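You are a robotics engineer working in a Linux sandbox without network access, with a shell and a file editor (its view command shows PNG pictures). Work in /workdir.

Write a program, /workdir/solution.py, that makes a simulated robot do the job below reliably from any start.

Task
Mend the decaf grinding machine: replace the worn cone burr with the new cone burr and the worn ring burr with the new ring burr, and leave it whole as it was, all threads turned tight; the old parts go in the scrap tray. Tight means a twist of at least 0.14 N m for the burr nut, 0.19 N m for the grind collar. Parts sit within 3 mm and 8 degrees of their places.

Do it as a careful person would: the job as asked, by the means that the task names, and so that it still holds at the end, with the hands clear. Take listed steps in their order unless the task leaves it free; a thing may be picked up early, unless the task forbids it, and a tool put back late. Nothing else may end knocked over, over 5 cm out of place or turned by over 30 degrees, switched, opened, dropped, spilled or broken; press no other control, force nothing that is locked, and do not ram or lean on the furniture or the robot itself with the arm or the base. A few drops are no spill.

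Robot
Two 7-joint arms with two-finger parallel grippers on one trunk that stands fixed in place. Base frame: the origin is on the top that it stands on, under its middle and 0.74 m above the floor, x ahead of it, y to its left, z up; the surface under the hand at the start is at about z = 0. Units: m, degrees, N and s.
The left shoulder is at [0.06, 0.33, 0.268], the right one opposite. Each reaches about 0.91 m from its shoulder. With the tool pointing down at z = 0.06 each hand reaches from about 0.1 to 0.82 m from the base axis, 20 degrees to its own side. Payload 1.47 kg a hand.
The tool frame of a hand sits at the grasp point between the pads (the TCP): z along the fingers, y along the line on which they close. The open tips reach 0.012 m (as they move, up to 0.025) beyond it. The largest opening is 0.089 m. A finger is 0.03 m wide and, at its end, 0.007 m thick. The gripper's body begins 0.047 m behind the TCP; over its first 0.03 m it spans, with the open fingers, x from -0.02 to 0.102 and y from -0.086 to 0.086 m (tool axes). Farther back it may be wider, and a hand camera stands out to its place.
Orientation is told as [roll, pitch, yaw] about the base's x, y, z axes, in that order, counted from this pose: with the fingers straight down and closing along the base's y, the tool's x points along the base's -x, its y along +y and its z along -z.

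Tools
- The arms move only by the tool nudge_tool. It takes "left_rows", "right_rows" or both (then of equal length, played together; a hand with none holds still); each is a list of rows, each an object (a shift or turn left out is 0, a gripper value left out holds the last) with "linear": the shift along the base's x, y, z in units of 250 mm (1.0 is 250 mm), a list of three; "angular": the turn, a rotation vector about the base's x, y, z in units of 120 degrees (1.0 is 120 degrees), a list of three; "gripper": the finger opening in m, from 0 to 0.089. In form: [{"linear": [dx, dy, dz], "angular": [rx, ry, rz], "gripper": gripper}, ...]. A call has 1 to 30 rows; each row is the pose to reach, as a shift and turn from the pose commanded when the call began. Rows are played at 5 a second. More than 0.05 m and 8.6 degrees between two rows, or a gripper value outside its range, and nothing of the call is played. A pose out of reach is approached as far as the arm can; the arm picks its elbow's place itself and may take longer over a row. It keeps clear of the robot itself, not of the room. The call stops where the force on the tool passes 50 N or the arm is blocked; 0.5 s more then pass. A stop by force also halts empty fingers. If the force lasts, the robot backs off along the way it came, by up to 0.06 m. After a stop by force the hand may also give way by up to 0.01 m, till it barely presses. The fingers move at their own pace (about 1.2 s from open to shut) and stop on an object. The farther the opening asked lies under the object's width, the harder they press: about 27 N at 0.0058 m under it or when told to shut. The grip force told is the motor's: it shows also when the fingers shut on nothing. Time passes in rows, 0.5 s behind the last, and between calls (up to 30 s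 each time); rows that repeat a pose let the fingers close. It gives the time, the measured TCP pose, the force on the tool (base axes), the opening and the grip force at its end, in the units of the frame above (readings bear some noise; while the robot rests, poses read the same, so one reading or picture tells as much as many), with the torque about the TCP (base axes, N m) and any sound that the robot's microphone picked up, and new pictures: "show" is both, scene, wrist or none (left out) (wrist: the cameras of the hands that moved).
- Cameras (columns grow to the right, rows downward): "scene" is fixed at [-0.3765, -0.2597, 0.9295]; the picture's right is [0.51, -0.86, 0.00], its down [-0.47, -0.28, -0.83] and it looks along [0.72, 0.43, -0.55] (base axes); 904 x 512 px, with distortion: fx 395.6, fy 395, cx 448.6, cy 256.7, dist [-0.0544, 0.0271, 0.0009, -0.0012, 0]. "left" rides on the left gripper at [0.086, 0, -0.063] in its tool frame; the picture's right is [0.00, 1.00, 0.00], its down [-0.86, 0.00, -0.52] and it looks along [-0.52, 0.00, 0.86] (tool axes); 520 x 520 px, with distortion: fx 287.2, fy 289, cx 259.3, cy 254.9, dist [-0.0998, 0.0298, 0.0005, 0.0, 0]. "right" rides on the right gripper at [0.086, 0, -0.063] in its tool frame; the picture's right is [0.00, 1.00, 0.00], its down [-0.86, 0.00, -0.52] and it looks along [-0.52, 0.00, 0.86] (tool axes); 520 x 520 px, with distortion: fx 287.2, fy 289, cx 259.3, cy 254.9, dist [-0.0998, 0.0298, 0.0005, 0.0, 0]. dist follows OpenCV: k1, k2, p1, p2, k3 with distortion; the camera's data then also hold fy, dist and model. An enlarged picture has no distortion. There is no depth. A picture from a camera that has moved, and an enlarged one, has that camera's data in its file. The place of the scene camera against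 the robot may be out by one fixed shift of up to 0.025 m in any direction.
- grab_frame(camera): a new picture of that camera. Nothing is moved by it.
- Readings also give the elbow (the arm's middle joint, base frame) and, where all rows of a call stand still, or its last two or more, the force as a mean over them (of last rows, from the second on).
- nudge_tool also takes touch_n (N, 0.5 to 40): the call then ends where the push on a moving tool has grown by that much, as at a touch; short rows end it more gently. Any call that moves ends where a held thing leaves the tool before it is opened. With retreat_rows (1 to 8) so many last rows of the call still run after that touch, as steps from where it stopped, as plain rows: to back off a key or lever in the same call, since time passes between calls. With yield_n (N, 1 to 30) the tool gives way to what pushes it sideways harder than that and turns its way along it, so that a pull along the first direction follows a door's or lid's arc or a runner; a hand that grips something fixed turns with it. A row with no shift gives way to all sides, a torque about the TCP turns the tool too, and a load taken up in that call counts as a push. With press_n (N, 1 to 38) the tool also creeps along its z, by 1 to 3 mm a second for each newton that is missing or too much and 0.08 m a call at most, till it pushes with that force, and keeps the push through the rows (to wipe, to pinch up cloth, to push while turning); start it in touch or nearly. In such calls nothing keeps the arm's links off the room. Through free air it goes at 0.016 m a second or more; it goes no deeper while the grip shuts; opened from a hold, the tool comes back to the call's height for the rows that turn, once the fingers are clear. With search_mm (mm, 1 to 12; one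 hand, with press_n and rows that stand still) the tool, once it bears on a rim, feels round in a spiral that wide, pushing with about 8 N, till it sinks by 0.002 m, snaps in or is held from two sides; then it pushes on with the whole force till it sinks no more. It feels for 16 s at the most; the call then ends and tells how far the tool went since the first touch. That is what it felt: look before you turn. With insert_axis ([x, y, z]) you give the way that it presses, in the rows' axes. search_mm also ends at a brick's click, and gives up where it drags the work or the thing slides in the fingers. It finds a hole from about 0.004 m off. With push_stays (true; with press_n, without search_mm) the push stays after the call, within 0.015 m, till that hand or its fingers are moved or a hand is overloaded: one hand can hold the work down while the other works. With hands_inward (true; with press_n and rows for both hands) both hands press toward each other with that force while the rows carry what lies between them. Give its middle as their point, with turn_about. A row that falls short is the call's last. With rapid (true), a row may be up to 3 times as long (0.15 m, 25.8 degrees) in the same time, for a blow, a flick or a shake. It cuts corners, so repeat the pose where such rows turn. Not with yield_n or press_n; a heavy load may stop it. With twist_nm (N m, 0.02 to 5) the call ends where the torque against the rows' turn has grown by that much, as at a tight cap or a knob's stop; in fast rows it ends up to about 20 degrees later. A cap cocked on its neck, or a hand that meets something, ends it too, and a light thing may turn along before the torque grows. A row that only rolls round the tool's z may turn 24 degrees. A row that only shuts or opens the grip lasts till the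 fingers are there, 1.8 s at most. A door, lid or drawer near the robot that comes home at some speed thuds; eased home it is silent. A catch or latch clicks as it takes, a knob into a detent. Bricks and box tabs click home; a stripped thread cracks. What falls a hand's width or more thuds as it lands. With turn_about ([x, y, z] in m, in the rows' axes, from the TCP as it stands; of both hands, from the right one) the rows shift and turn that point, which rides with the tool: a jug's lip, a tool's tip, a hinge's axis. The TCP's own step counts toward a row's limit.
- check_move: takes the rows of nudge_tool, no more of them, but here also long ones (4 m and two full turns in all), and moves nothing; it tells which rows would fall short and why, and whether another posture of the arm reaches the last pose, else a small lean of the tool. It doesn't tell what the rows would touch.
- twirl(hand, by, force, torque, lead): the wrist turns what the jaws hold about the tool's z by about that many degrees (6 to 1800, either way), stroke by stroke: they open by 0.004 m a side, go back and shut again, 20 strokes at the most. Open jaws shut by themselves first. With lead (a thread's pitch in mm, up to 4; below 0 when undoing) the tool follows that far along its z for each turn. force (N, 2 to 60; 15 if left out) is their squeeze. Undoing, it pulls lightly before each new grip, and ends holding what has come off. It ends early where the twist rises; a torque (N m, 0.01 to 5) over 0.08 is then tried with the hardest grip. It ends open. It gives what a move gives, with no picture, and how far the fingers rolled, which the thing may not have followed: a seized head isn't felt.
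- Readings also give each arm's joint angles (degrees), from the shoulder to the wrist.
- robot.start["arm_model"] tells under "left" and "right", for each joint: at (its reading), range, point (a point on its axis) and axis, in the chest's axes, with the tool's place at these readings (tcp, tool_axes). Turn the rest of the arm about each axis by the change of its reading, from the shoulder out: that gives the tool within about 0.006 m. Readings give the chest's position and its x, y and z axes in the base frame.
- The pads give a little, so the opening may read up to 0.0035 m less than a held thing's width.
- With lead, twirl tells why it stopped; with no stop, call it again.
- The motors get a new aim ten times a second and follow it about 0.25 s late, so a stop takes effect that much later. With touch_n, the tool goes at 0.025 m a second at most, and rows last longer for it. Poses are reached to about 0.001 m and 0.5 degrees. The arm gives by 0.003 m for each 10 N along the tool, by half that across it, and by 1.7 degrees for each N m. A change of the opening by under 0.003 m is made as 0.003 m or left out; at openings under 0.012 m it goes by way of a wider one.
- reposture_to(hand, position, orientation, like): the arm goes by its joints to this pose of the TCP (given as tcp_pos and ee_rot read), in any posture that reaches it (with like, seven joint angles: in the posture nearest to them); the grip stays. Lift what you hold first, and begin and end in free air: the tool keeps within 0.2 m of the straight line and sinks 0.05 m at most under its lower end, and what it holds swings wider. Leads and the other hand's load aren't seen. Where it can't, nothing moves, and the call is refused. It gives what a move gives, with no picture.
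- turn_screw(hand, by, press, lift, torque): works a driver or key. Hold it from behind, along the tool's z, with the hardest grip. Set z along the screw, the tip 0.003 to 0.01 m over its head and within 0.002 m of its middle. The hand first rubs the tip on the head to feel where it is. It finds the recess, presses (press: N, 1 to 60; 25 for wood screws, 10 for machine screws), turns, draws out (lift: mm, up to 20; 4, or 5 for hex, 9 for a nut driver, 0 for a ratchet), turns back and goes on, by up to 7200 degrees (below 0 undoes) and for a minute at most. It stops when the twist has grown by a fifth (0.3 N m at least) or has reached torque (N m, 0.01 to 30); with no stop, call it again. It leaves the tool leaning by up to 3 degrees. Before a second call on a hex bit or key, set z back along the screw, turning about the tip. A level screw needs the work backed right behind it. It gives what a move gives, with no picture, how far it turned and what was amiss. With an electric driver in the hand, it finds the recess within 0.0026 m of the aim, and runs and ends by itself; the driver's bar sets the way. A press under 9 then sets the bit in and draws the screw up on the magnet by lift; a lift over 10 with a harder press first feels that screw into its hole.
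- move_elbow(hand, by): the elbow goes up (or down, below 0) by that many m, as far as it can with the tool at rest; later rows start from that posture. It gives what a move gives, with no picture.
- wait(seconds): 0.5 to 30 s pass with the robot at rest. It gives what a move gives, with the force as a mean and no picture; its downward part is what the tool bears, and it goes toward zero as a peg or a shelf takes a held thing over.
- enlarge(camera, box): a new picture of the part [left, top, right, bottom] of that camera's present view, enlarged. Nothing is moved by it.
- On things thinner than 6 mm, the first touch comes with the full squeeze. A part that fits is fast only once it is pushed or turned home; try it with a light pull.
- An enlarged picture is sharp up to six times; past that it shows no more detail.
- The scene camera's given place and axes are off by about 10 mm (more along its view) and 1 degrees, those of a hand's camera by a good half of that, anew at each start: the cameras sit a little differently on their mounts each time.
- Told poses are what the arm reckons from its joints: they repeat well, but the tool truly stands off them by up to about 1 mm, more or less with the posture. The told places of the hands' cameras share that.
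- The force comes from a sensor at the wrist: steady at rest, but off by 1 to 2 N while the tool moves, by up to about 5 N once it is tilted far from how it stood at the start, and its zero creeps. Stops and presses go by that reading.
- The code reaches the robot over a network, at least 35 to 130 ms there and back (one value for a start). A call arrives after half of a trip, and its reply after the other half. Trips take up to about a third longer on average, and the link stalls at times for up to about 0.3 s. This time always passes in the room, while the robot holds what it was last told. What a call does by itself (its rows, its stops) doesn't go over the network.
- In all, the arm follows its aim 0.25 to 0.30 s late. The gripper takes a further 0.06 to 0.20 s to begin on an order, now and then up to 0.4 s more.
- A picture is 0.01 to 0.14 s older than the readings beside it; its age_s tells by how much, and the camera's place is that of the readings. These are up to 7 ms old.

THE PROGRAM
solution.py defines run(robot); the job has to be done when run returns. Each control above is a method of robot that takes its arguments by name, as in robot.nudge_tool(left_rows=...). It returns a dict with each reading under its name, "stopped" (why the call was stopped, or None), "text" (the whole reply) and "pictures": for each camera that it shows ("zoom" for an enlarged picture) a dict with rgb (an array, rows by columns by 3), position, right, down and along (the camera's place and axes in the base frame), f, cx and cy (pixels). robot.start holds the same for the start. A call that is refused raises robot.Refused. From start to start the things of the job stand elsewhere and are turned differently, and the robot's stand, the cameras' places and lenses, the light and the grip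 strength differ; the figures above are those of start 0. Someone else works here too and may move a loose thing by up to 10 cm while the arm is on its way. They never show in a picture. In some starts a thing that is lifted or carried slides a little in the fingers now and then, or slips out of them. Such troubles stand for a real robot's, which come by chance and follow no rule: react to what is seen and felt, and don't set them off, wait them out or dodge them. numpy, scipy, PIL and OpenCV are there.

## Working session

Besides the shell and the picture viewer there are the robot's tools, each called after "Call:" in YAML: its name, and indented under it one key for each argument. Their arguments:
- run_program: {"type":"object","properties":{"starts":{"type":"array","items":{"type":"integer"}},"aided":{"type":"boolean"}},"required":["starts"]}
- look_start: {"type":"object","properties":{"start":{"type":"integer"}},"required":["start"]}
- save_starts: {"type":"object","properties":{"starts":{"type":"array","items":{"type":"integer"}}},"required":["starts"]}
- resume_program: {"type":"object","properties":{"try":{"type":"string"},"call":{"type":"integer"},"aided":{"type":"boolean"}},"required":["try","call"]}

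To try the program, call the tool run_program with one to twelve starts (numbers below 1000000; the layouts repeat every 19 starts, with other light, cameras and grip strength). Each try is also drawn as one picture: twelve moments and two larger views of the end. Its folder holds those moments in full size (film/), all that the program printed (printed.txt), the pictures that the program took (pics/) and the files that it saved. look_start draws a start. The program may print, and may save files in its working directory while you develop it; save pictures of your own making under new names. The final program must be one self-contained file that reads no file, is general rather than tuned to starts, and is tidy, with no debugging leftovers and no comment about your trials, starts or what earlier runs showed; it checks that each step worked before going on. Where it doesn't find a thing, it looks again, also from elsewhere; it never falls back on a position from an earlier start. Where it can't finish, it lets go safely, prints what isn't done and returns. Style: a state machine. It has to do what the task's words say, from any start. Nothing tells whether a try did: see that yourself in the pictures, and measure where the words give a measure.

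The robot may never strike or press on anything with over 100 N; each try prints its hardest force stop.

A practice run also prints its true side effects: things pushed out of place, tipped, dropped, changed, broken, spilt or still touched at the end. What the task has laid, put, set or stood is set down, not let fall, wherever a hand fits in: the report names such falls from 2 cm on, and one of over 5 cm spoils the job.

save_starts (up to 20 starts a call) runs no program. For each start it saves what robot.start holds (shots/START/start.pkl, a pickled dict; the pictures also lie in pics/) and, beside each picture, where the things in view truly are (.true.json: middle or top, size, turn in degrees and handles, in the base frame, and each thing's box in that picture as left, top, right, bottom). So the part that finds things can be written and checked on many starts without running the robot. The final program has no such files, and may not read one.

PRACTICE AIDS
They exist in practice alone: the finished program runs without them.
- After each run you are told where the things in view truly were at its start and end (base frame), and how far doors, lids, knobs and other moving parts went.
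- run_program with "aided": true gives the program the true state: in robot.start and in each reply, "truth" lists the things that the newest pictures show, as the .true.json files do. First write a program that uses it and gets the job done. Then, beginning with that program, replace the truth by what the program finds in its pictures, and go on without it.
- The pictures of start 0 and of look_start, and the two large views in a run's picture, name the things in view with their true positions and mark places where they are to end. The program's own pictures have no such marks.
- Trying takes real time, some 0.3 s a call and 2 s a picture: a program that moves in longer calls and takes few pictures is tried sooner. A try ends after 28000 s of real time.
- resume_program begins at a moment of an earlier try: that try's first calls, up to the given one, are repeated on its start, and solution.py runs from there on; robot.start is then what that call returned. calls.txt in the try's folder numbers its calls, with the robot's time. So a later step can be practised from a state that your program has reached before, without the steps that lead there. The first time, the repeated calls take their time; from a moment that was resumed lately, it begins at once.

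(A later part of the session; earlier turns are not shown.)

View /workdir/tmp/all_left.png

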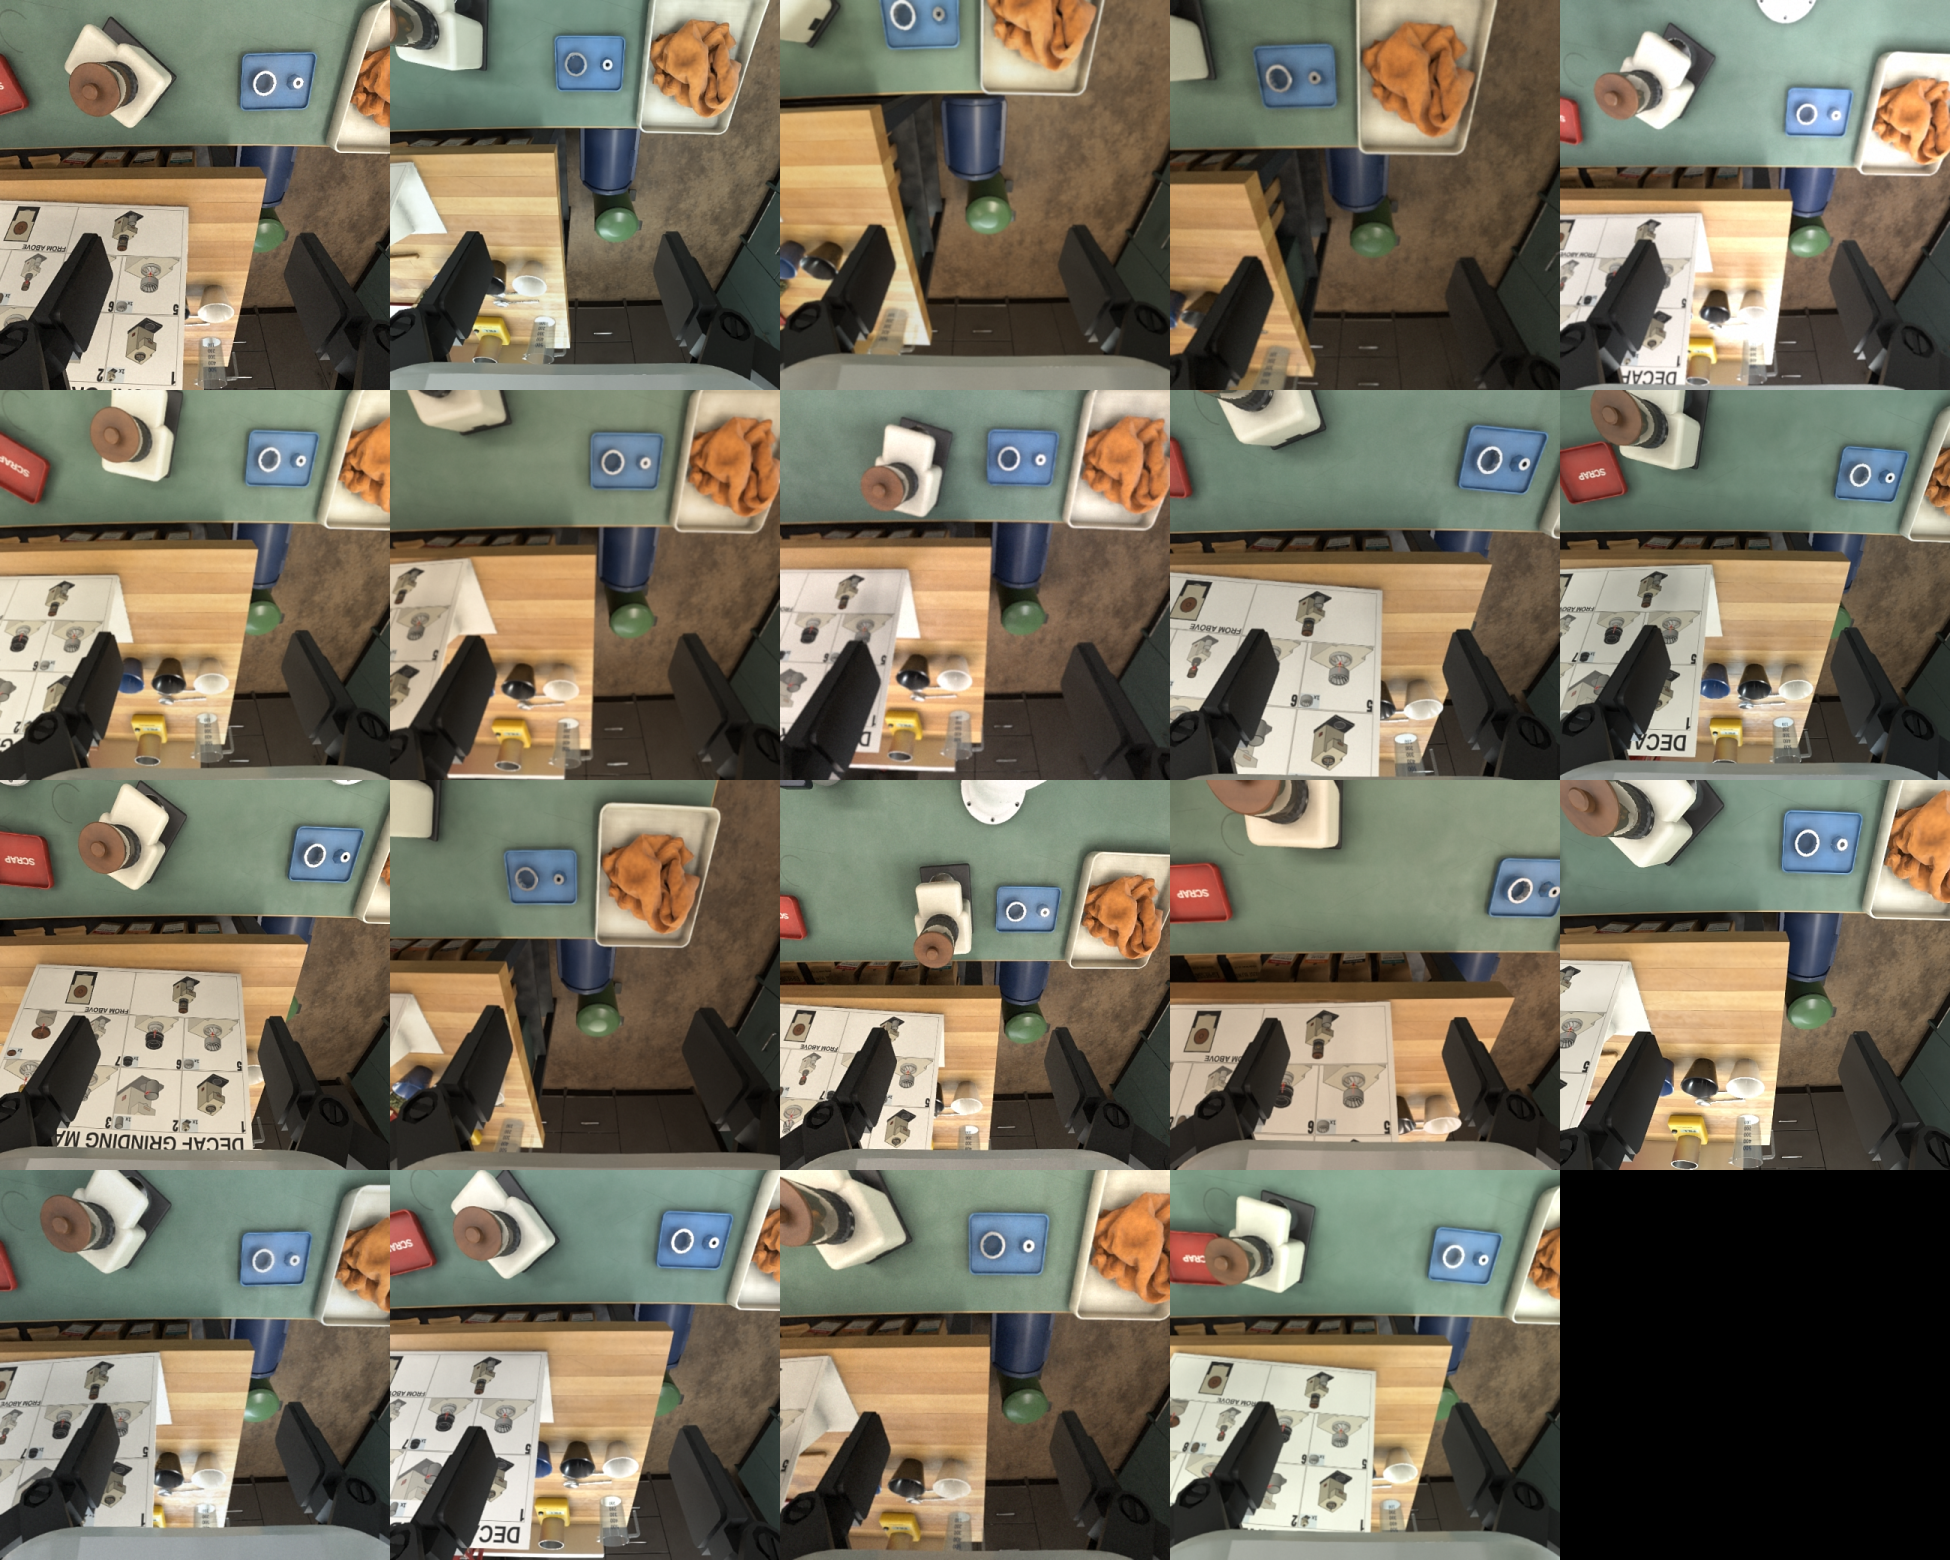

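View /workdir/tmp/all_scene.png

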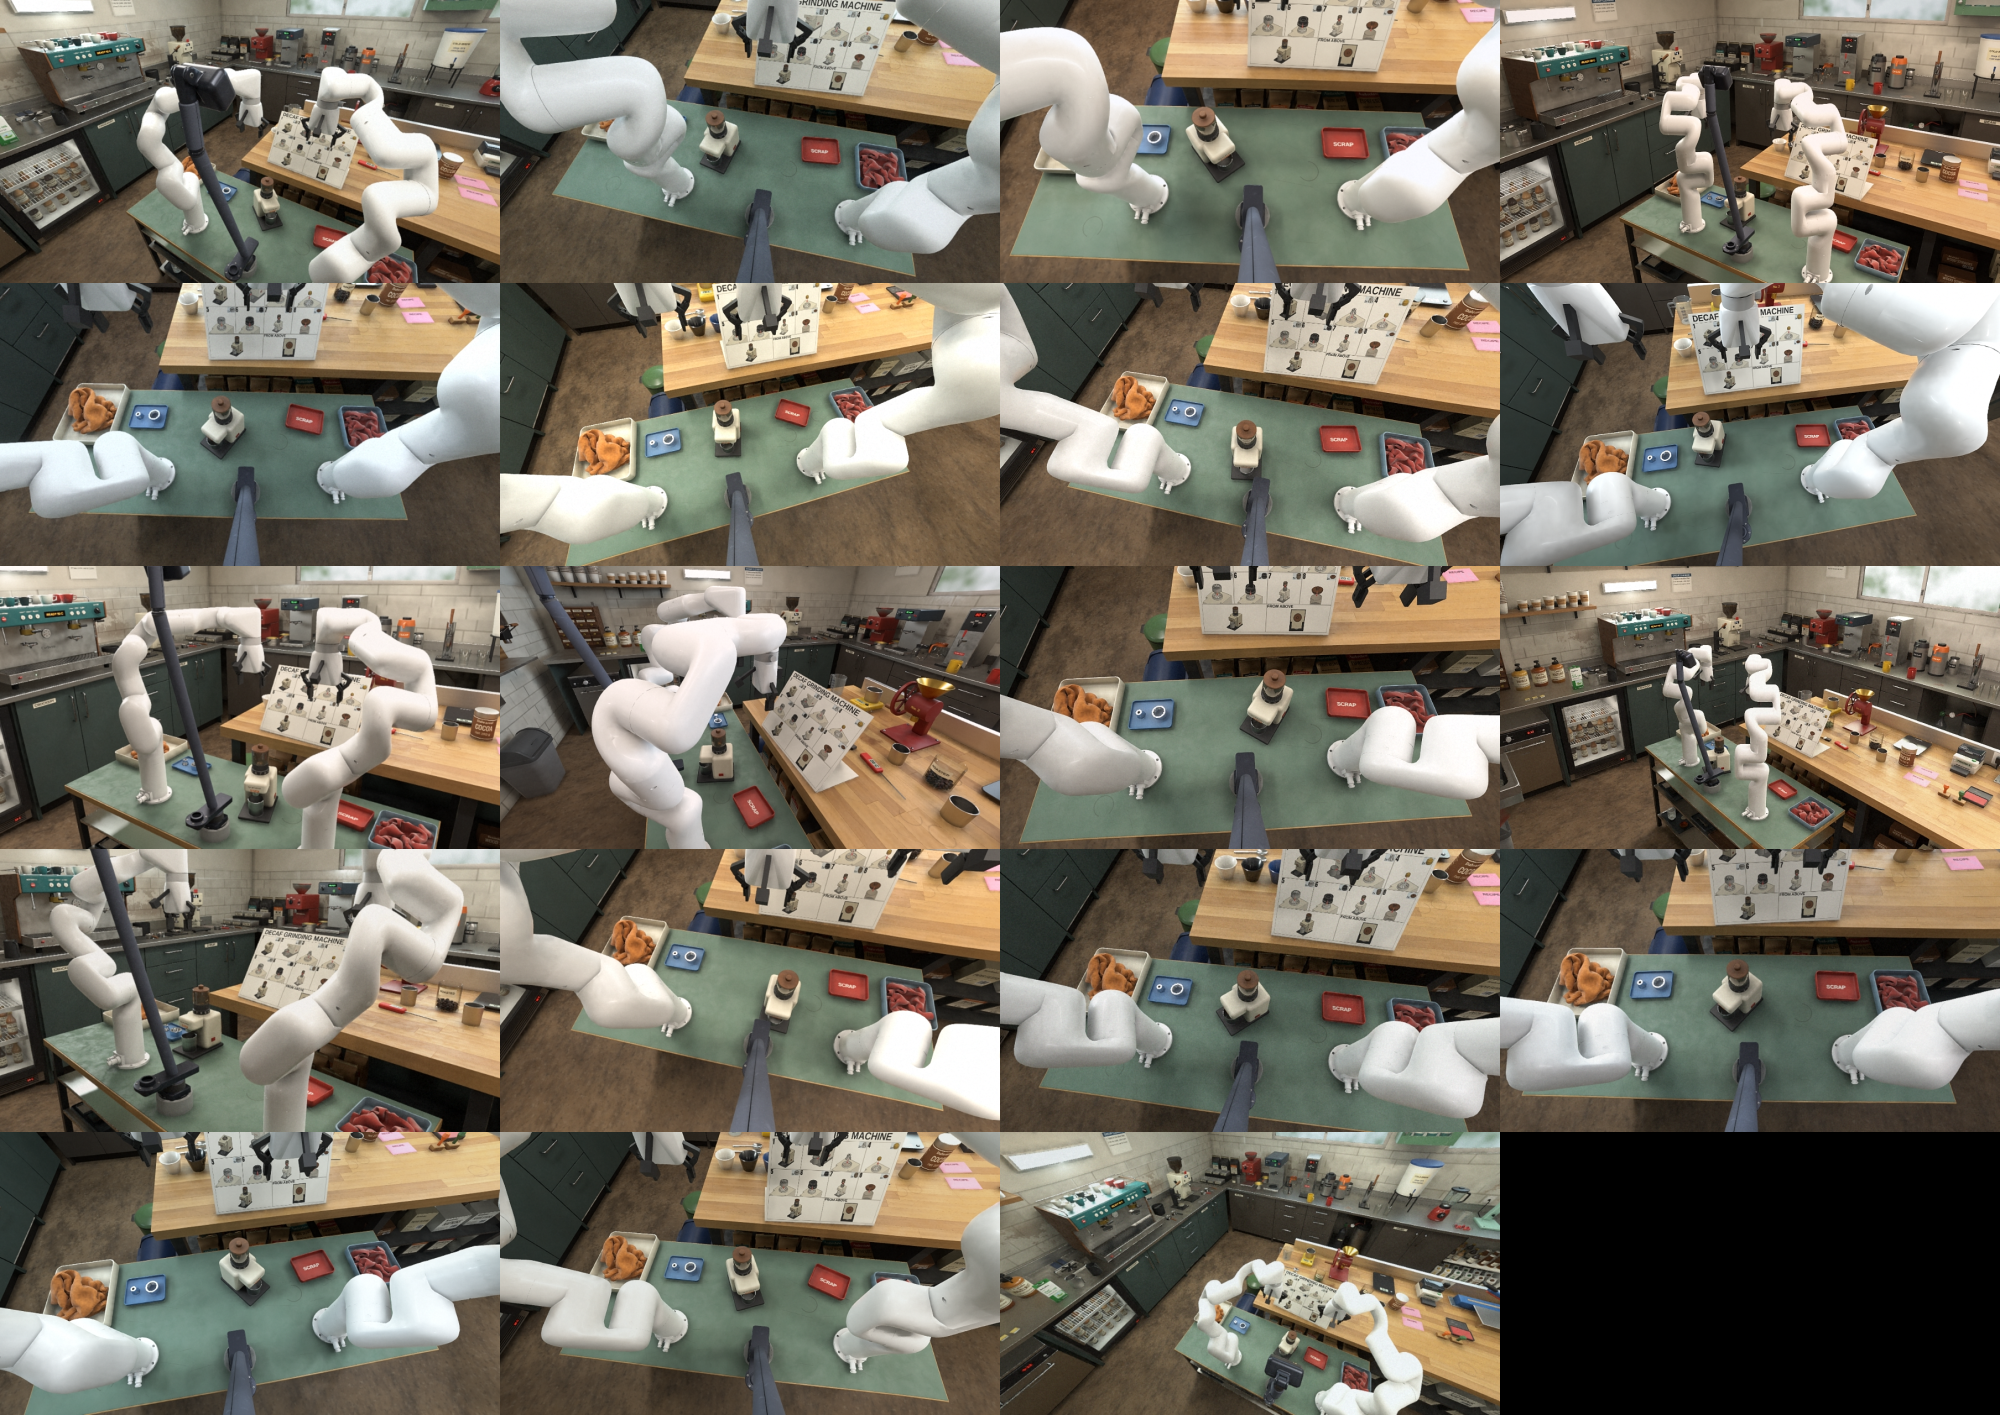

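```bash
cd /workdir; cat > /tmp/tab.py <<'E'
import json,glob,pickle
seen=set()
for s in range(19):
    T={}
    for c in ['scene','left','right']:
        for t in json.load(open(f'shots/{s}/pics/000_{c}.true.json'))['things']:
            T[t['name']]=t
    st=pickle.load(open(f'shots/{s}/start.pkl','rb'))
    g=lambda n:(T[n].get('centre',T[n].get('top'))[:2],T[n]['yaw']) if n in T else None
    print(s,'lid',g('hopper lid'),'ring',g('new ring burr'),'cone',g('new cone burr'),'scrap',g('burr scrap tray'),'leaf',g('burr change leaflet'))
    print('     L',st['left_tcp_pos'],st['left_ee_rot'],'R',st['right_tcp_pos'],st['right_ee_rot'], st['left_joint angles'], st['right_joint angles'],st['arm_model']['left']['point'][0],st['arm_model']['right']['point'][0])
    p=st['pictures']['left']; print('     cam',p['rgb'].shape,p['f'],p['cx'],p['cy'],p['dist'],(p['position']-st['left_tcp_pos']).round(3),p['along'], 'R', st['pictures']['right']['f'])
    for n in T:
        if n not in seen: seen.add(n); print('   NEW',T[n])
E
python3 /tmp/tab.py
cat > solution.py <<'E'
import numpy as np, cv2
def save(n,p): cv2.imwrite(n+'.png',p['rgb'][:,:,::-1])
def run(robot):
    r=robot.enlarge(camera='right',box=[120,240,420,500]); 
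    print(r['text']); print({k:v for k,v in r['pictures']['zoom'].items() if k!='rgb'}, r['pictures']['zoom']['rgb'].shape)
    print(r.keys())
    print([m for m in dir(robot) if not m.startswith('_')])
    # look at the leaflet with shut fingers
    rows=[{'linear':[0,0.08*4*(i+1)/8,0.0],'angular':[0,-15/120*(i+1)/8,0],'gripper':0.089} for i in range(8)]
    r=robot.nudge_tool(right_rows=rows,show='wrist')
    print(r['text']); print(r.keys())
    for b in ([60,120,260,320],[260,120,460,320],[160,200,360,400],[160,120,360,320]):
        robot.enlarge(camera='right',box=b)
E
```

```text
0 lid ([0.295, 0.055], -42.0) ring ([0.304, 0.312], -87.0) cone ([0.301, 0.38], -87.0) scrap ([0.302, -0.285], -79.0) leaf ([0.595, -0.054], -92.0)
     L [0.3506, 0.1747, 0.4375] [0.0, 0.0, 0.0] R [0.3686, -0.1317, 0.4817] [0.0, 0.0, 0.0] [52.0, -25.9, -16.3, 105.7, -7.1, 99.2, -143.8] [60.9, -15.3, -21.5, 88.9, -5.8, 105.4, -141.5] [0.06, 0.33, 0.0] [0.06, -0.33, 0.0]
     cam (520, 520, 3) 287.2 259.3 254.9 [-0.0998  0.0298  0.0005  0.      0.    ] [-0.086 -0.001  0.064] [ 5.170e-01 -5.000e-04 -8.561e-01] R 287.2
   NEW {'name': 'decaf grinder', 'centre': [0.281, 0.038, 0.087], 'size': [0.112, 0.164, 0.174], 'yaw': -42.0, 'tilt': 0, 'foot_top_z': [0.0, 0.174], 'box': [302, 7, 443, 152]}
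   NEW {'name': 'new cone burr', 'centre': [0.301, 0.38, 0.018], 'size': [0.031, 0.031, 0.024], 'yaw': -87.0, 'tilt': 0, 'foot_top_z': [0.006, 0.03]}
   NEW {'name': 'new ring burr', 'centre': [0.304, 0.312, 0.017], 'size': [0.048, 0.048, 0.022], 'yaw': -87.0, 'tilt': 0, 'foot_top_z': [0.006, 0.028], 'box': [498, 85, 524, 119]}
   NEW {'name': 'dose hopper', 'centre': [0.295, 0.055, 0.197], 'size': [0.06, 0.06, 0.06], 'yaw': -42.0, 'tilt': 0, 'foot_top_z': [0.167, 0.227], 'box': [394, 61, 452, 131]}
   NEW {'name': 'hopper lid', 'centre': [0.295, 0.055, 0.233], 'size': [0.06, 0.06, 0.026], 'yaw': -42.0, 'tilt': 0, 'foot_top_z': [0.22, 0.246], 'box': [413, 61, 480, 133]}
   NEW {'name': 'catch cup', 'centre': [0.251, 0.005, 0.042], 'size': [0.055, 0.054, 0.056], 'yaw': -42.0, 'tilt': 0, 'foot_top_z': [0.014, 0.07], 'box': [328, 31, 365, 76]}
   NEW {'name': 'grind collar', 'centre': [0.295, 0.055, 0.161], 'size': [0.063, 0.063, 0.036], 'yaw': -42.0, 'tilt': 0, 'foot_top_z': [0.143, 0.179], 'box': [380, 63, 426, 124]}
   NEW {'name': 'burr scrap tray', 'top': [0.302, -0.285, 0.006], 'size': [0.144, 0.104], 'yaw': -79.0}
   NEW {'name': 'burr change leaflet', 'centre': [0.595, -0.054, 0.293], 'size': [0.42, 0.193, 0.265], 'yaw': -92.0, 'tilt': 0, 'foot_top_z': [0.16, 0.425], 'box': [120, 243, 521, 497]}
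1 lid ([0.24, 0.195], -103.0) ring ([0.301, 0.44], -90.0) cone ([0.301, 0.508], -90.0) scrap ([0.301, -0.2], -84.0) leaf ([0.571, -0.097], -87.0)
     L [0.3825, 0.4511, 0.4806] [-0.1, 0.0, -0.1] R [0.3168, 0.0467, 0.4397] [0.0, 0.0, 0.1] [-71.0, -23.9, 33.8, 92.4, 13.8, 107.4, 144.5] [51.3, -0.1, 4.4, 81.9, 0.0, 98.2, -124.4] [0.06, 0.33, 0.0] [0.06, -0.33, 0.0]
     cam (520, 520, 3) 287.2 259.3 254.9 [-0.0998  0.0298  0.0005  0.      0.    ] [-0.086 -0.     0.064] [ 0.5154 -0.0027 -0.8569] R 287.2
2 lid ([0.216, 0.134], -51.0) ring ([0.251, 0.34], -90.0) cone ([0.251, 0.408], -90.0) scrap ([0.251, -0.31], -90.0) leaf ([0.54, -0.184], -91.0)
     L [0.4161, 0.4783, 0.4576] [0.1, 0.0, 0.0] R [0.3923, -0.0045, 0.4305] [0.0, 0.0, -0.1] [-78.5, -18.9, 42.3, 91.7, 12.8, 102.2, 145.0] [40.3, 1.1, 4.2, 82.1, -0.1, 96.8, -135.5] [0.06, 0.33, 0.0] [0.06, -0.33, 0.0]
     cam (520, 520, 3) 287.2 259.3 254.9 [-0.0998  0.0298  0.0005  0.      0.    ] [-0.086 -0.001  0.064] [ 0.5171  0.0027 -0.8559] R 287.2
   NEW {'name': 'cupping bowl', 'centre': [0.73, 0.115, 0.191], 'size': [0.088, 0.084, 0.061], 'yaw': -90.0, 'tilt': 0, 'foot_top_z': [0.16, 0.221], 'box': [303, 348, 359, 406]}
3 lid ([0.234, 0.157], -96.0) ring ([0.301, 0.34], -90.0) cone ([0.301, 0.408], -90.0) scrap ([0.304, -0.335], -95.0) leaf ([0.564, -0.177], -95.0)
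     L [0.3692, 0.4991, 0.4086] [0.0, 0.0, 0.0] R [0.3914, 0.0146, 0.4267] [0.0, 0.0, 0.0] [-40.7, -22.4, 9.0, 108.8, 3.4, 93.3, 147.8] [45.5, 3.5, 0.6, 79.9, -0.1, 96.6, -133.9] [0.06, 0.33, 0.0] [0.06, -0.33, 0.0]
     cam (520, 520, 3) 287.2 259.3 254.9 [-0.0998  0.0298  0.0005  0.      0.    ] [-0.087  0.     0.064] [ 0.5164  0.0035 -0.8564] R 287.2
   NEW {'name': 'orange t-shirt', 'centre': [0.313, 0.604, 0.036], 'corners': [[0.239, 0.517, 0.01], [0.337, 0.517, 0.006], [0.391, 0.66, 0.042], [0.249, 0.688, 0.013]], 'top_z': 0.11, 'own_corners': [[0.258, 0.522, 0.006], [0.249, 0.688, 0.013], [0.286, 0.655, 0.015], [0.309, 0.573, 0.005]], 'lies_open': 0.19, 'neck': [0.322, 0.664, 0.009]}
   NEW {'name': 'laundry basket', 'centre': [0.306, 0.598, 0.023], 'size': [0.22, 0.275, 0.045], 'yaw': -90.0, 'tilt': 0, 'foot_top_z': [0.0, 0.045], 'box': [519, 161, 526, 183]}
   NEW {'name': 'spares tray', 'centre': [0.301, 0.37, 0.008], 'size': [0.15, 0.11, 0.016], 'yaw': -90.0, 'tilt': 0, 'foot_top_z': [0.0, 0.016], 'box': [429, 44, 525, 132]}
4 lid ([0.236, 0.082], -126.0) ring ([0.301, 0.39], -90.0) cone ([0.301, 0.458], -90.0) scrap ([0.301, -0.242], -104.0) leaf ([0.58, -0.051], -88.0)
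     L [0.2879, 0.2654, 0.4687] [0.0, 0.0, 0.0] R [0.3884, -0.0452, 0.4541] [0.0, 0.0, 0.1] [56.5, -42.2, -18.8, 108.3, -13.5, 111.8, -142.7] [35.6, -3.3, 5.0, 83.0, 0.3, 100.3, -139.4] [0.06, 0.33, 0.0] [0.06, -0.33, 0.0]
     cam (520, 520, 3) 287.2 259.3 254.9 [-0.0998  0.0298  0.0005  0.      0.    ] [-0.086  0.001  0.064] [ 5.164e-01  6.000e-04 -8.563e-01] R 287.2
5 lid ([0.271, -0.017], -103.0) ring ([0.301, 0.24], -90.0) cone ([0.301, 0.308], -90.0) scrap ([0.302, -0.333], -124.0) leaf ([0.599, -0.283], -90.0)
     L [0.3827, 0.0838, 0.4686] [0.0, 0.0, 0.1] R [0.3614, -0.151, 0.4323] [0.0, 0.0, 0.0] [33.4, -7.8, 3.5, 85.2, 0.4, 102.5, -143.0] [65.9, -24.0, -25.0, 103.7, -10.0, 98.2, -138.6] [0.06, 0.33, 0.0] [0.06, -0.33, 0.0]
     cam (520, 520, 3) 287.2 259.3 254.9 [-0.0998  0.0298  0.0005  0.      0.    ] [-0.087 -0.001  0.064] [ 0.5172  0.0011 -0.8558] R 287.2
6 lid ([0.177, 0.071], -81.0) ring ([0.301, 0.34], -90.0) cone ([0.301, 0.408], -90.0) scrap ([0.303, -0.281], -79.0) leaf ([0.56, -0.141], -87.0)
     L [0.3713, 0.2774, 0.4653] [0.0, 0.0, 0.2] R [0.3901, -0.0357, 0.4593] [0.0, 0.0, 0.0] [85.2, -41.6, -39.2, 98.9, -27.1, 113.2, -137.4] [35.6, -1.3, 6.0, 79.9, 0.1, 101.4, -138.4] [0.06, 0.33, 0.0] [0.06, -0.33, 0.0]
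     cam (520, 520, 3) 287.2 259.3 254.9 [-0.0998  0.0298  0.0005  0.      0.    ] [-0.086  0.001  0.064] [ 5.17e-01  7.00e-04 -8.56e-01] R 287.2
7 lid ([0.285, 0.089], -106.0) ring ([0.251, 0.29], -90.0) cone ([0.251, 0.358], -90.0) scrap ([0.254, -0.374], -98.0) leaf ([0.543, -0.126], -90.0)
     L [0.3268, 0.2175, 0.4911] [0.0, 0.0, 0.1] R [0.3848, -0.0736, 0.402] [-0.1, 0.0, -0.1] [70.6, -32.5, -26.3, 97.1, -14.9, 112.0, -137.6] [40.0, -10.8, -1.4, 99.8, -0.4, 91.0, -141.3] [0.06, 0.33, 0.0] [0.06, -0.33, 0.0]
     cam (520, 520, 3) 287.2 259.3 254.9 [-0.0998  0.0298  0.0005  0.      0.    ] [-0.086  0.001  0.064] [ 5.165e-01  2.000e-04 -8.563e-01] R 287.2
8 lid ([0.212, -0.05], -73.0) ring ([0.3, 0.324], -93.0) cone ([0.304, 0.391], -93.0) scrap ([0.301, -0.348], -96.0) leaf ([0.573, -0.099], -96.0)
     L [0.3814, 0.0892, 0.4064] [0.0, 0.0, 0.0] R [0.3158, -0.2317, 0.4178] [-0.1, 0.0, 0.1] [50.8, -13.3, -11.7, 101.2, -2.7, 91.8, -140.6] [67.2, -42.5, -25.2, 116.2, -17.2, 103.0, -135.9] [0.06, 0.33, 0.0] [0.06, -0.33, 0.0]
     cam (520, 520, 3) 287.2 259.3 254.9 [-0.0998  0.0298  0.0005  0.      0.    ] [-0.086  0.001  0.064] [ 5.166e-01  2.000e-04 -8.562e-01] R 287.2
   NEW {'name': 'scrap tray', 'centre': [0.301, -0.348, 0.013], 'size': [0.15, 0.11, 0.026], 'yaw': -96.0, 'tilt': 0, 'foot_top_z': [0.0, 0.026], 'box': [129, 95, 233, 180]}
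9 lid ([0.228, -0.007], -105.0) ring ([0.303, 0.392], -91.0) cone ([0.304, 0.46], -91.0) scrap ([0.304, -0.222], -82.0) leaf ([0.563, -0.127], -88.0)
     L [0.3583, 0.1589, 0.4693] [0.1, 0.0, 0.0] R [0.3792, -0.097, 0.3978] [0.1, 0.0, -0.1] [64.4, -21.9, -24.0, 95.8, -9.0, 104.3, -140.3] [48.9, -14.9, -10.6, 104.2, -2.6, 90.4, -141.3] [0.06, 0.33, 0.0] [0.06, -0.33, 0.0]
     cam (520, 520, 3) 287.2 259.3 254.9 [-0.0998  0.0298  0.0005  0.      0.    ] [-0.086 -0.001  0.064] [ 5.168e-01  5.000e-04 -8.562e-01] R 287.2
   NEW {'name': 'bench brush', 'centre': [0.75, -0.13, 0.167], 'size': [0.17, 0.032, 0.014], 'yaw': -82.0, 'tilt': 0, 'foot_top_z': [0.16, 0.174]}
10 lid ([0.236, -0.088], -124.0) ring ([0.251, 0.29], -90.0) cone ([0.251, 0.358], -90.0) scrap ([0.255, -0.376], -97.0) leaf ([0.548, -0.092], -93.0)
     L [0.3197, 0.0208, 0.4666] [0.1, 0.0, 0.0] R [0.2735, -0.2807, 0.4521] [0.1, 0.0, 0.0] [38.6, -8.5, 9.8, 86.2, 1.4, 102.2, -131.3] [63.0, -49.3, -20.8, 113.4, -16.9, 113.0, -137.7] [0.06, 0.33, 0.0] [0.06, -0.33, 0.0]
     cam (520, 520, 3) 287.2 259.3 254.9 [-0.0998  0.0298  0.0005  0.      0.    ] [-0.086 -0.001  0.064] [ 5.184e-01  1.000e-04 -8.551e-01] R 287.2
11 lid ([0.151, 0.126], -111.0) ring ([0.301, 0.34], -90.0) cone ([0.301, 0.408], -90.0) scrap ([0.301, -0.287], -95.0) leaf ([0.598, -0.107], -89.0)
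     L [0.3124, 0.4719, 0.436] [-0.2, 0.0, 0.1] R [0.3206, -0.0015, 0.4756] [0.0, 0.0, 0.1] [-42.2, -32.1, 7.8, 111.2, 4.4, 100.7, 145.3] [46.9, -4.5, 4.3, 80.4, 0.3, 104.0, -128.8] [0.06, 0.33, 0.0] [0.06, -0.33, 0.0]
     cam (520, 520, 3) 287.2 259.3 254.9 [-0.0998  0.0298  0.0005  0.      0.    ] [-0.086  0.     0.064] [ 0.518  -0.0025 -0.8554] R 287.2
12 lid ([0.305, 0.23], -87.0) ring ([0.301, 0.39], -90.0) cone ([0.301, 0.458], -90.0) scrap ([0.304, -0.224], -96.0) leaf ([0.572, 0.007], -94.0)
     L [0.2637, 0.2892, 0.4553] [0.0, 0.0, 0.0] R [0.4339, -0.3305, 0.4551] [0.0, 0.2, -0.1] [65.8, -51.8, -20.9, 113.2, -18.0, 115.6, -135.5] [90.8, -40.8, -51.4, 91.9, -33.4, 112.7, -146.7] [0.06, 0.33, 0.0] [0.06, -0.33, 0.0]
     cam (520, 520, 3) 287.2 259.3 254.9 [-0.0998  0.0298  0.0005  0.      0.    ] [-0.086 -0.001  0.064] [ 5.172e-01 -1.000e-04 -8.558e-01] R 287.2
   NEW {'name': 'probe thermometer', 'centre': [0.749, -0.357, 0.169], 'size': [0.215, 0.032, 0.018], 'yaw': -100.0, 'tilt': 0, 'foot_top_z': [0.16, 0.178], 'box': [184, 334, 303, 357]}
13 lid ([0.171, -0.048], -95.0) ring ([0.301, 0.34], -90.0) cone ([0.301, 0.408], -90.0) scrap ([0.301, -0.31], -90.0) leaf ([0.553, -0.123], -89.0)
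     L [0.3169, 0.0471, 0.369] [0.0, 0.0, 0.0] R [0.3137, -0.2339, 0.4833] [0.1, -0.1, 0.1] [41.6, -18.1, 5.0, 112.1, 1.6, 85.9, -133.7] [68.1, -36.7, -24.3, 101.3, -15.4, 112.0, -137.8] [0.06, 0.33, 0.0] [0.06, -0.33, 0.0]
     cam (520, 520, 3) 287.2 259.3 254.9 [-0.0998  0.0298  0.0005  0.      0.    ] [-0.086  0.     0.064] [ 5.188e-01  3.000e-04 -8.549e-01] R 287.2
14 lid ([0.214, 0.022], -140.0) ring ([0.253, 0.292], -90.0) cone ([0.254, 0.36], -90.0) scrap ([0.254, -0.323], -91.0) leaf ([0.523, -0.245], -92.0)
     L [0.3427, 0.1892, 0.4355] [0.0, 0.0, 0.0] R [0.3663, -0.1383, 0.4546] [0.0, 0.1, 0.0] [66.9, -31.7, -25.5, 107.7, -13.3, 101.1, -137.8] [63.2, -19.4, -23.1, 96.8, -7.5, 101.1, -140.1] [0.06, 0.33, 0.0] [0.06, -0.33, 0.0]
     cam (520, 520, 3) 287.2 259.3 254.9 [-0.0998  0.0298  0.0005  0.      0.    ] [-0.086  0.     0.064] [ 0.5178 -0.002  -0.8555] R 287.2
15 lid ([0.243, 0.033], -131.0) ring ([0.305, 0.333], -88.0) cone ([0.302, 0.401], -88.0) scrap ([0.301, -0.313], -92.0) leaf ([0.56, -0.085], -86.0)
     L [0.3446, 0.1857, 0.4491] [0.0, 0.0, 0.0] R [0.3773, -0.1053, 0.4417] [0.0, -0.1, 0.1] [68.2, -30.0, -26.1, 104.1, -13.1, 103.0, -137.7] [45.6, -13.5, -8.3, 95.5, -2.0, 97.7, -142.8] [0.06, 0.33, 0.0] [0.06, -0.33, 0.0]
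     cam (520, 520, 3) 287.2 259.3 254.9 [-0.0998  0.0298  0.0005  0.      0.    ] [-0.085  0.     0.064] [ 5.187e-01  1.000e-04 -8.550e-01] R 287.2
16 lid ([0.29, -0.046], -54.0) ring ([0.304, 0.291], -90.0) cone ([0.304, 0.359], -90.0) scrap ([0.301, -0.334], -81.0) leaf ([0.582, -0.199], -91.0)
     L [0.3824, 0.0839, 0.4687] [0.0, 0.0, 0.0] R [0.349, -0.1773, 0.4247] [0.0, 0.0, 0.1] [33.5, -7.9, 3.4, 85.3, 0.5, 102.5, -143.1] [69.6, -30.8, -27.3, 108.7, -13.7, 99.0, -136.5] [0.06, 0.33, 0.0] [0.06, -0.33, 0.0]
     cam (520, 520, 3) 287.2 259.3 254.9 [-0.0998  0.0298  0.0005  0.      0.    ] [-0.086 -0.001  0.064] [ 0.5173  0.0011 -0.8558] R 287.2
17 lid ([0.26, 0.081], -68.0) ring ([0.304, 0.31], -90.0) cone ([0.305, 0.378], -90.0) scrap ([0.303, -0.264], -112.0) leaf ([0.569, -0.184], -87.0)
     L [0.3745, 0.272, 0.4121] [0.0, 0.1, 0.0] R [0.4571, -0.0705, 0.4298] [0.1, 0.0, 0.0] [81.3, -44.9, -39.6, 110.6, -27.8, 105.1, -136.9] [-12.1, 4.3, 48.2, 80.0, -3.2, 97.0, -144.4] [0.06, 0.33, 0.0] [0.06, -0.33, 0.0]
     cam (520, 520, 3) 287.2 259.3 254.9 [-0.0998  0.0298  0.0005  0.      0.    ] [-0.087  0.     0.064] [ 5.161e-01 -8.000e-04 -8.566e-01] R 287.2
18 lid ([0.291, -0.007], -107.0) ring ([0.301, 0.371], -93.0) cone ([0.305, 0.439], -93.0) scrap ([0.301, -0.215], -95.0) leaf ([0.581, -0.017], -96.0)
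     L [0.3491, 0.1781, 0.4627] [0.0, 0.0, 0.1] R [0.3556, -0.163, 0.4615] [-0.2, -0.1, 0.0] [74.1, -28.5, -29.5, 99.7, -14.1, 105.2, -136.0] [65.6, -23.8, -24.6, 98.4, -10.2, 103.4, -139.5] [0.06, 0.33, 0.0] [0.06, -0.33, 0.0]
     cam (520, 520, 3) 287.2 259.3 254.9 [-0.0998  0.0298  0.0005  0.      0.    ] [-0.085 -0.001  0.064] [ 0.5175  0.003  -0.8556] R 287.2
```

Call:
run_program:
  starts: [0]
  aided: true

```text
start 0: the program ran to its end; ended at 3 s after 6 calls; force stops 0; side effects: none; picture: runs/002_start0/film.png
truly, at the start (base frame, m): decaf grinder middle [0.281, 0.038, 0.087], turned -42.0 degrees; new cone burr middle [0.301, 0.38, 0.018], turned -87.0 degrees; new ring burr middle [0.304, 0.312, 0.017], turned -87.0 degrees; dose hopper middle [0.295, 0.055, 0.197], turned -42.0 degrees; hopper lid middle [0.295, 0.055, 0.233], turned -42.0 degrees; catch cup middle [0.251, 0.005, 0.042], turned -42.0 degrees; grind collar middle [0.295, 0.055, 0.161], turned -42.0 degrees; burr scrap tray top [0.302, -0.285, 0.006], turned -79.0 degrees; burr change leaflet middle [0.595, -0.054, 0.293], turned -92.0 degrees
truly, at the end (base frame, m): decaf grinder middle [0.281, 0.038, 0.087], turned -42.0 degrees; new cone burr middle [0.301, 0.38, 0.018], turned -87.0 degrees; new ring burr middle [0.304, 0.312, 0.017], turned -87.0 degrees; dose hopper middle [0.295, 0.055, 0.197], turned -42.0 degrees; hopper lid middle [0.295, 0.055, 0.233], turned -42.0 degrees; catch cup middle [0.251, 0.005, 0.042], turned -42.0 degrees; grind collar middle [0.295, 0.055, 0.161], turned -42.0 degrees; burr scrap tray top [0.302, -0.285, 0.006], turned -79.0 degrees; burr change leaflet middle [0.595, -0.054, 0.293], turned -92.0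 degrees
1.60 times; it has an f, cx and cy of its own
{'position': array([ 0.2823, -0.1318,  0.5455]), 'right': array([ 0.001,  1.   , -0.001]), 'down': array([ 8.563e-01, -3.000e-04,  5.165e-01]), 'along': array([ 0.5165, -0.0013, -0.8563]), 'f': 460.7, 'cx': 241.0, 'cy': 60.9, 'age_s': 0.045} (520, 520, 3)
dict_keys(['stopped', 'text', '1.60 times; it has an f, cx and cy of its own', 'truth', 'pictures'])
['Refused', 'start']
time_s: 2.4
left_tcp_pos: [0.3506, 0.1747, 0.4374]
left_ee_rot: [0.0, 0.0, 0.0]
left_ft_force: [0.1, 0.0, 0.1]
left_wrist_torque: [0.0, 0.01, 0.0]
left_finger_gap: 0.0888
left_finger_force: 0.0
left_joint angles: [52.0, -25.9, -16.3, 105.7, -7.1, 99.2, -143.8]
left_elbow: [0.021, 0.4039, 0.554]
right_tcp_pos: [0.3679, -0.0509, 0.4813]
right_ee_rot: [-0.1, -14.7, -0.1]
right_ft_force: [0.1, 0.2, 0.1]
right_wrist_torque: [-0.03, 0.02, 0.0]
right_finger_gap: 0.0888
right_finger_force: 0.2
right_joint angles: [63.2, -15.1, -11.2, 93.4, -14.5, 92.3, -129.5]
right_elbow: [0.0569, -0.3579, 0.5641]
right joints allow a turn about the tool's z of: [310.0, -50.0]
chest position: [-0.0002, -0.0001, 0.2681]
chest axes: [[1.0, 0.0, 0.0], [0.0, 1.0, 0.0], [0.0, 0.0, 1.0]]
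dict_keys(['stopped', 'text', 'time_s', 'left_tcp_pos', 'left_ee_rot', 'left_ft_force', 'left_wrist_torque', 'left_finger_gap', 'left_finger_force', 'left_joint angles', 'left_elbow', 'right_tcp_pos', 'right_ee_rot', 'right_ft_force', 'right_wrist_torque', 'right_finger_gap', 'right_finger_force', 'right_joint angles', 'right_elbow', "right joints allow a turn about the tool's z of", 'chest position', 'chest axes', 'truth', 'pictures'])
```

```bash
cd /workdir; ls -R runs/002_start0; cat runs/002_start0/calls.txt; python3 -c "
import cv2,glob,numpy as np
fs=sorted(glob.glob('runs/002_start0/pics/*.png'));print(fs)
ims=[cv2.resize(cv2.rotate(cv2.imread(f),cv2.ROTATE_180),(640,640)) for f in fs if 'zoom' in f or '002' in f]
while len(ims)<6: ims.append(ims[0]*0)
cv2.imwrite('tmp/a.png',np.vstack([np.hstack(ims[:3]),np.hstack(ims[3:6])]))"
```

```text
runs/002_start0:
calls.txt
film
film.png
pics
printed.txt
solution.py

runs/002_start0/film:
00_0s.png
01_0s.png
02_0s.png
03_0s.png
04_0s.png
05_0s.png
06_3s.png
07_3s.png
08_3s.png
09_3s.png
10_3s.png
11_3s.png

runs/002_start0/pics:
000_left.json
000_left.png
000_right.json
000_right.png
000_scene.json
000_scene.png
001_zoom.json
001_zoom.png
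002_right.json
002_right.png
003_zoom.json
003_zoom.png
004_zoom.json
004_zoom.png
005_zoom.json
005_zoom.png
006_zoom.json
006_zoom.png
1 0.1 s enlarge
2 2.4 s nudge_tool
3 2.6 s enlarge
4 2.8 s enlarge
5 2.9 s enlarge
6 3.1 s enlarge
['runs/002_start0/pics/000_left.png', 'runs/002_start0/pics/000_right.png', 'runs/002_start0/pics/000_scene.png', 'runs/002_start0/pics/001_zoom.png', 'runs/002_start0/pics/002_right.png', 'runs/002_start0/pics/003_zoom.png', 'runs/002_start0/pics/004_zoom.png', 'runs/002_start0/pics/005_zoom.png', 'runs/002_start0/pics/006_zoom.png']
```

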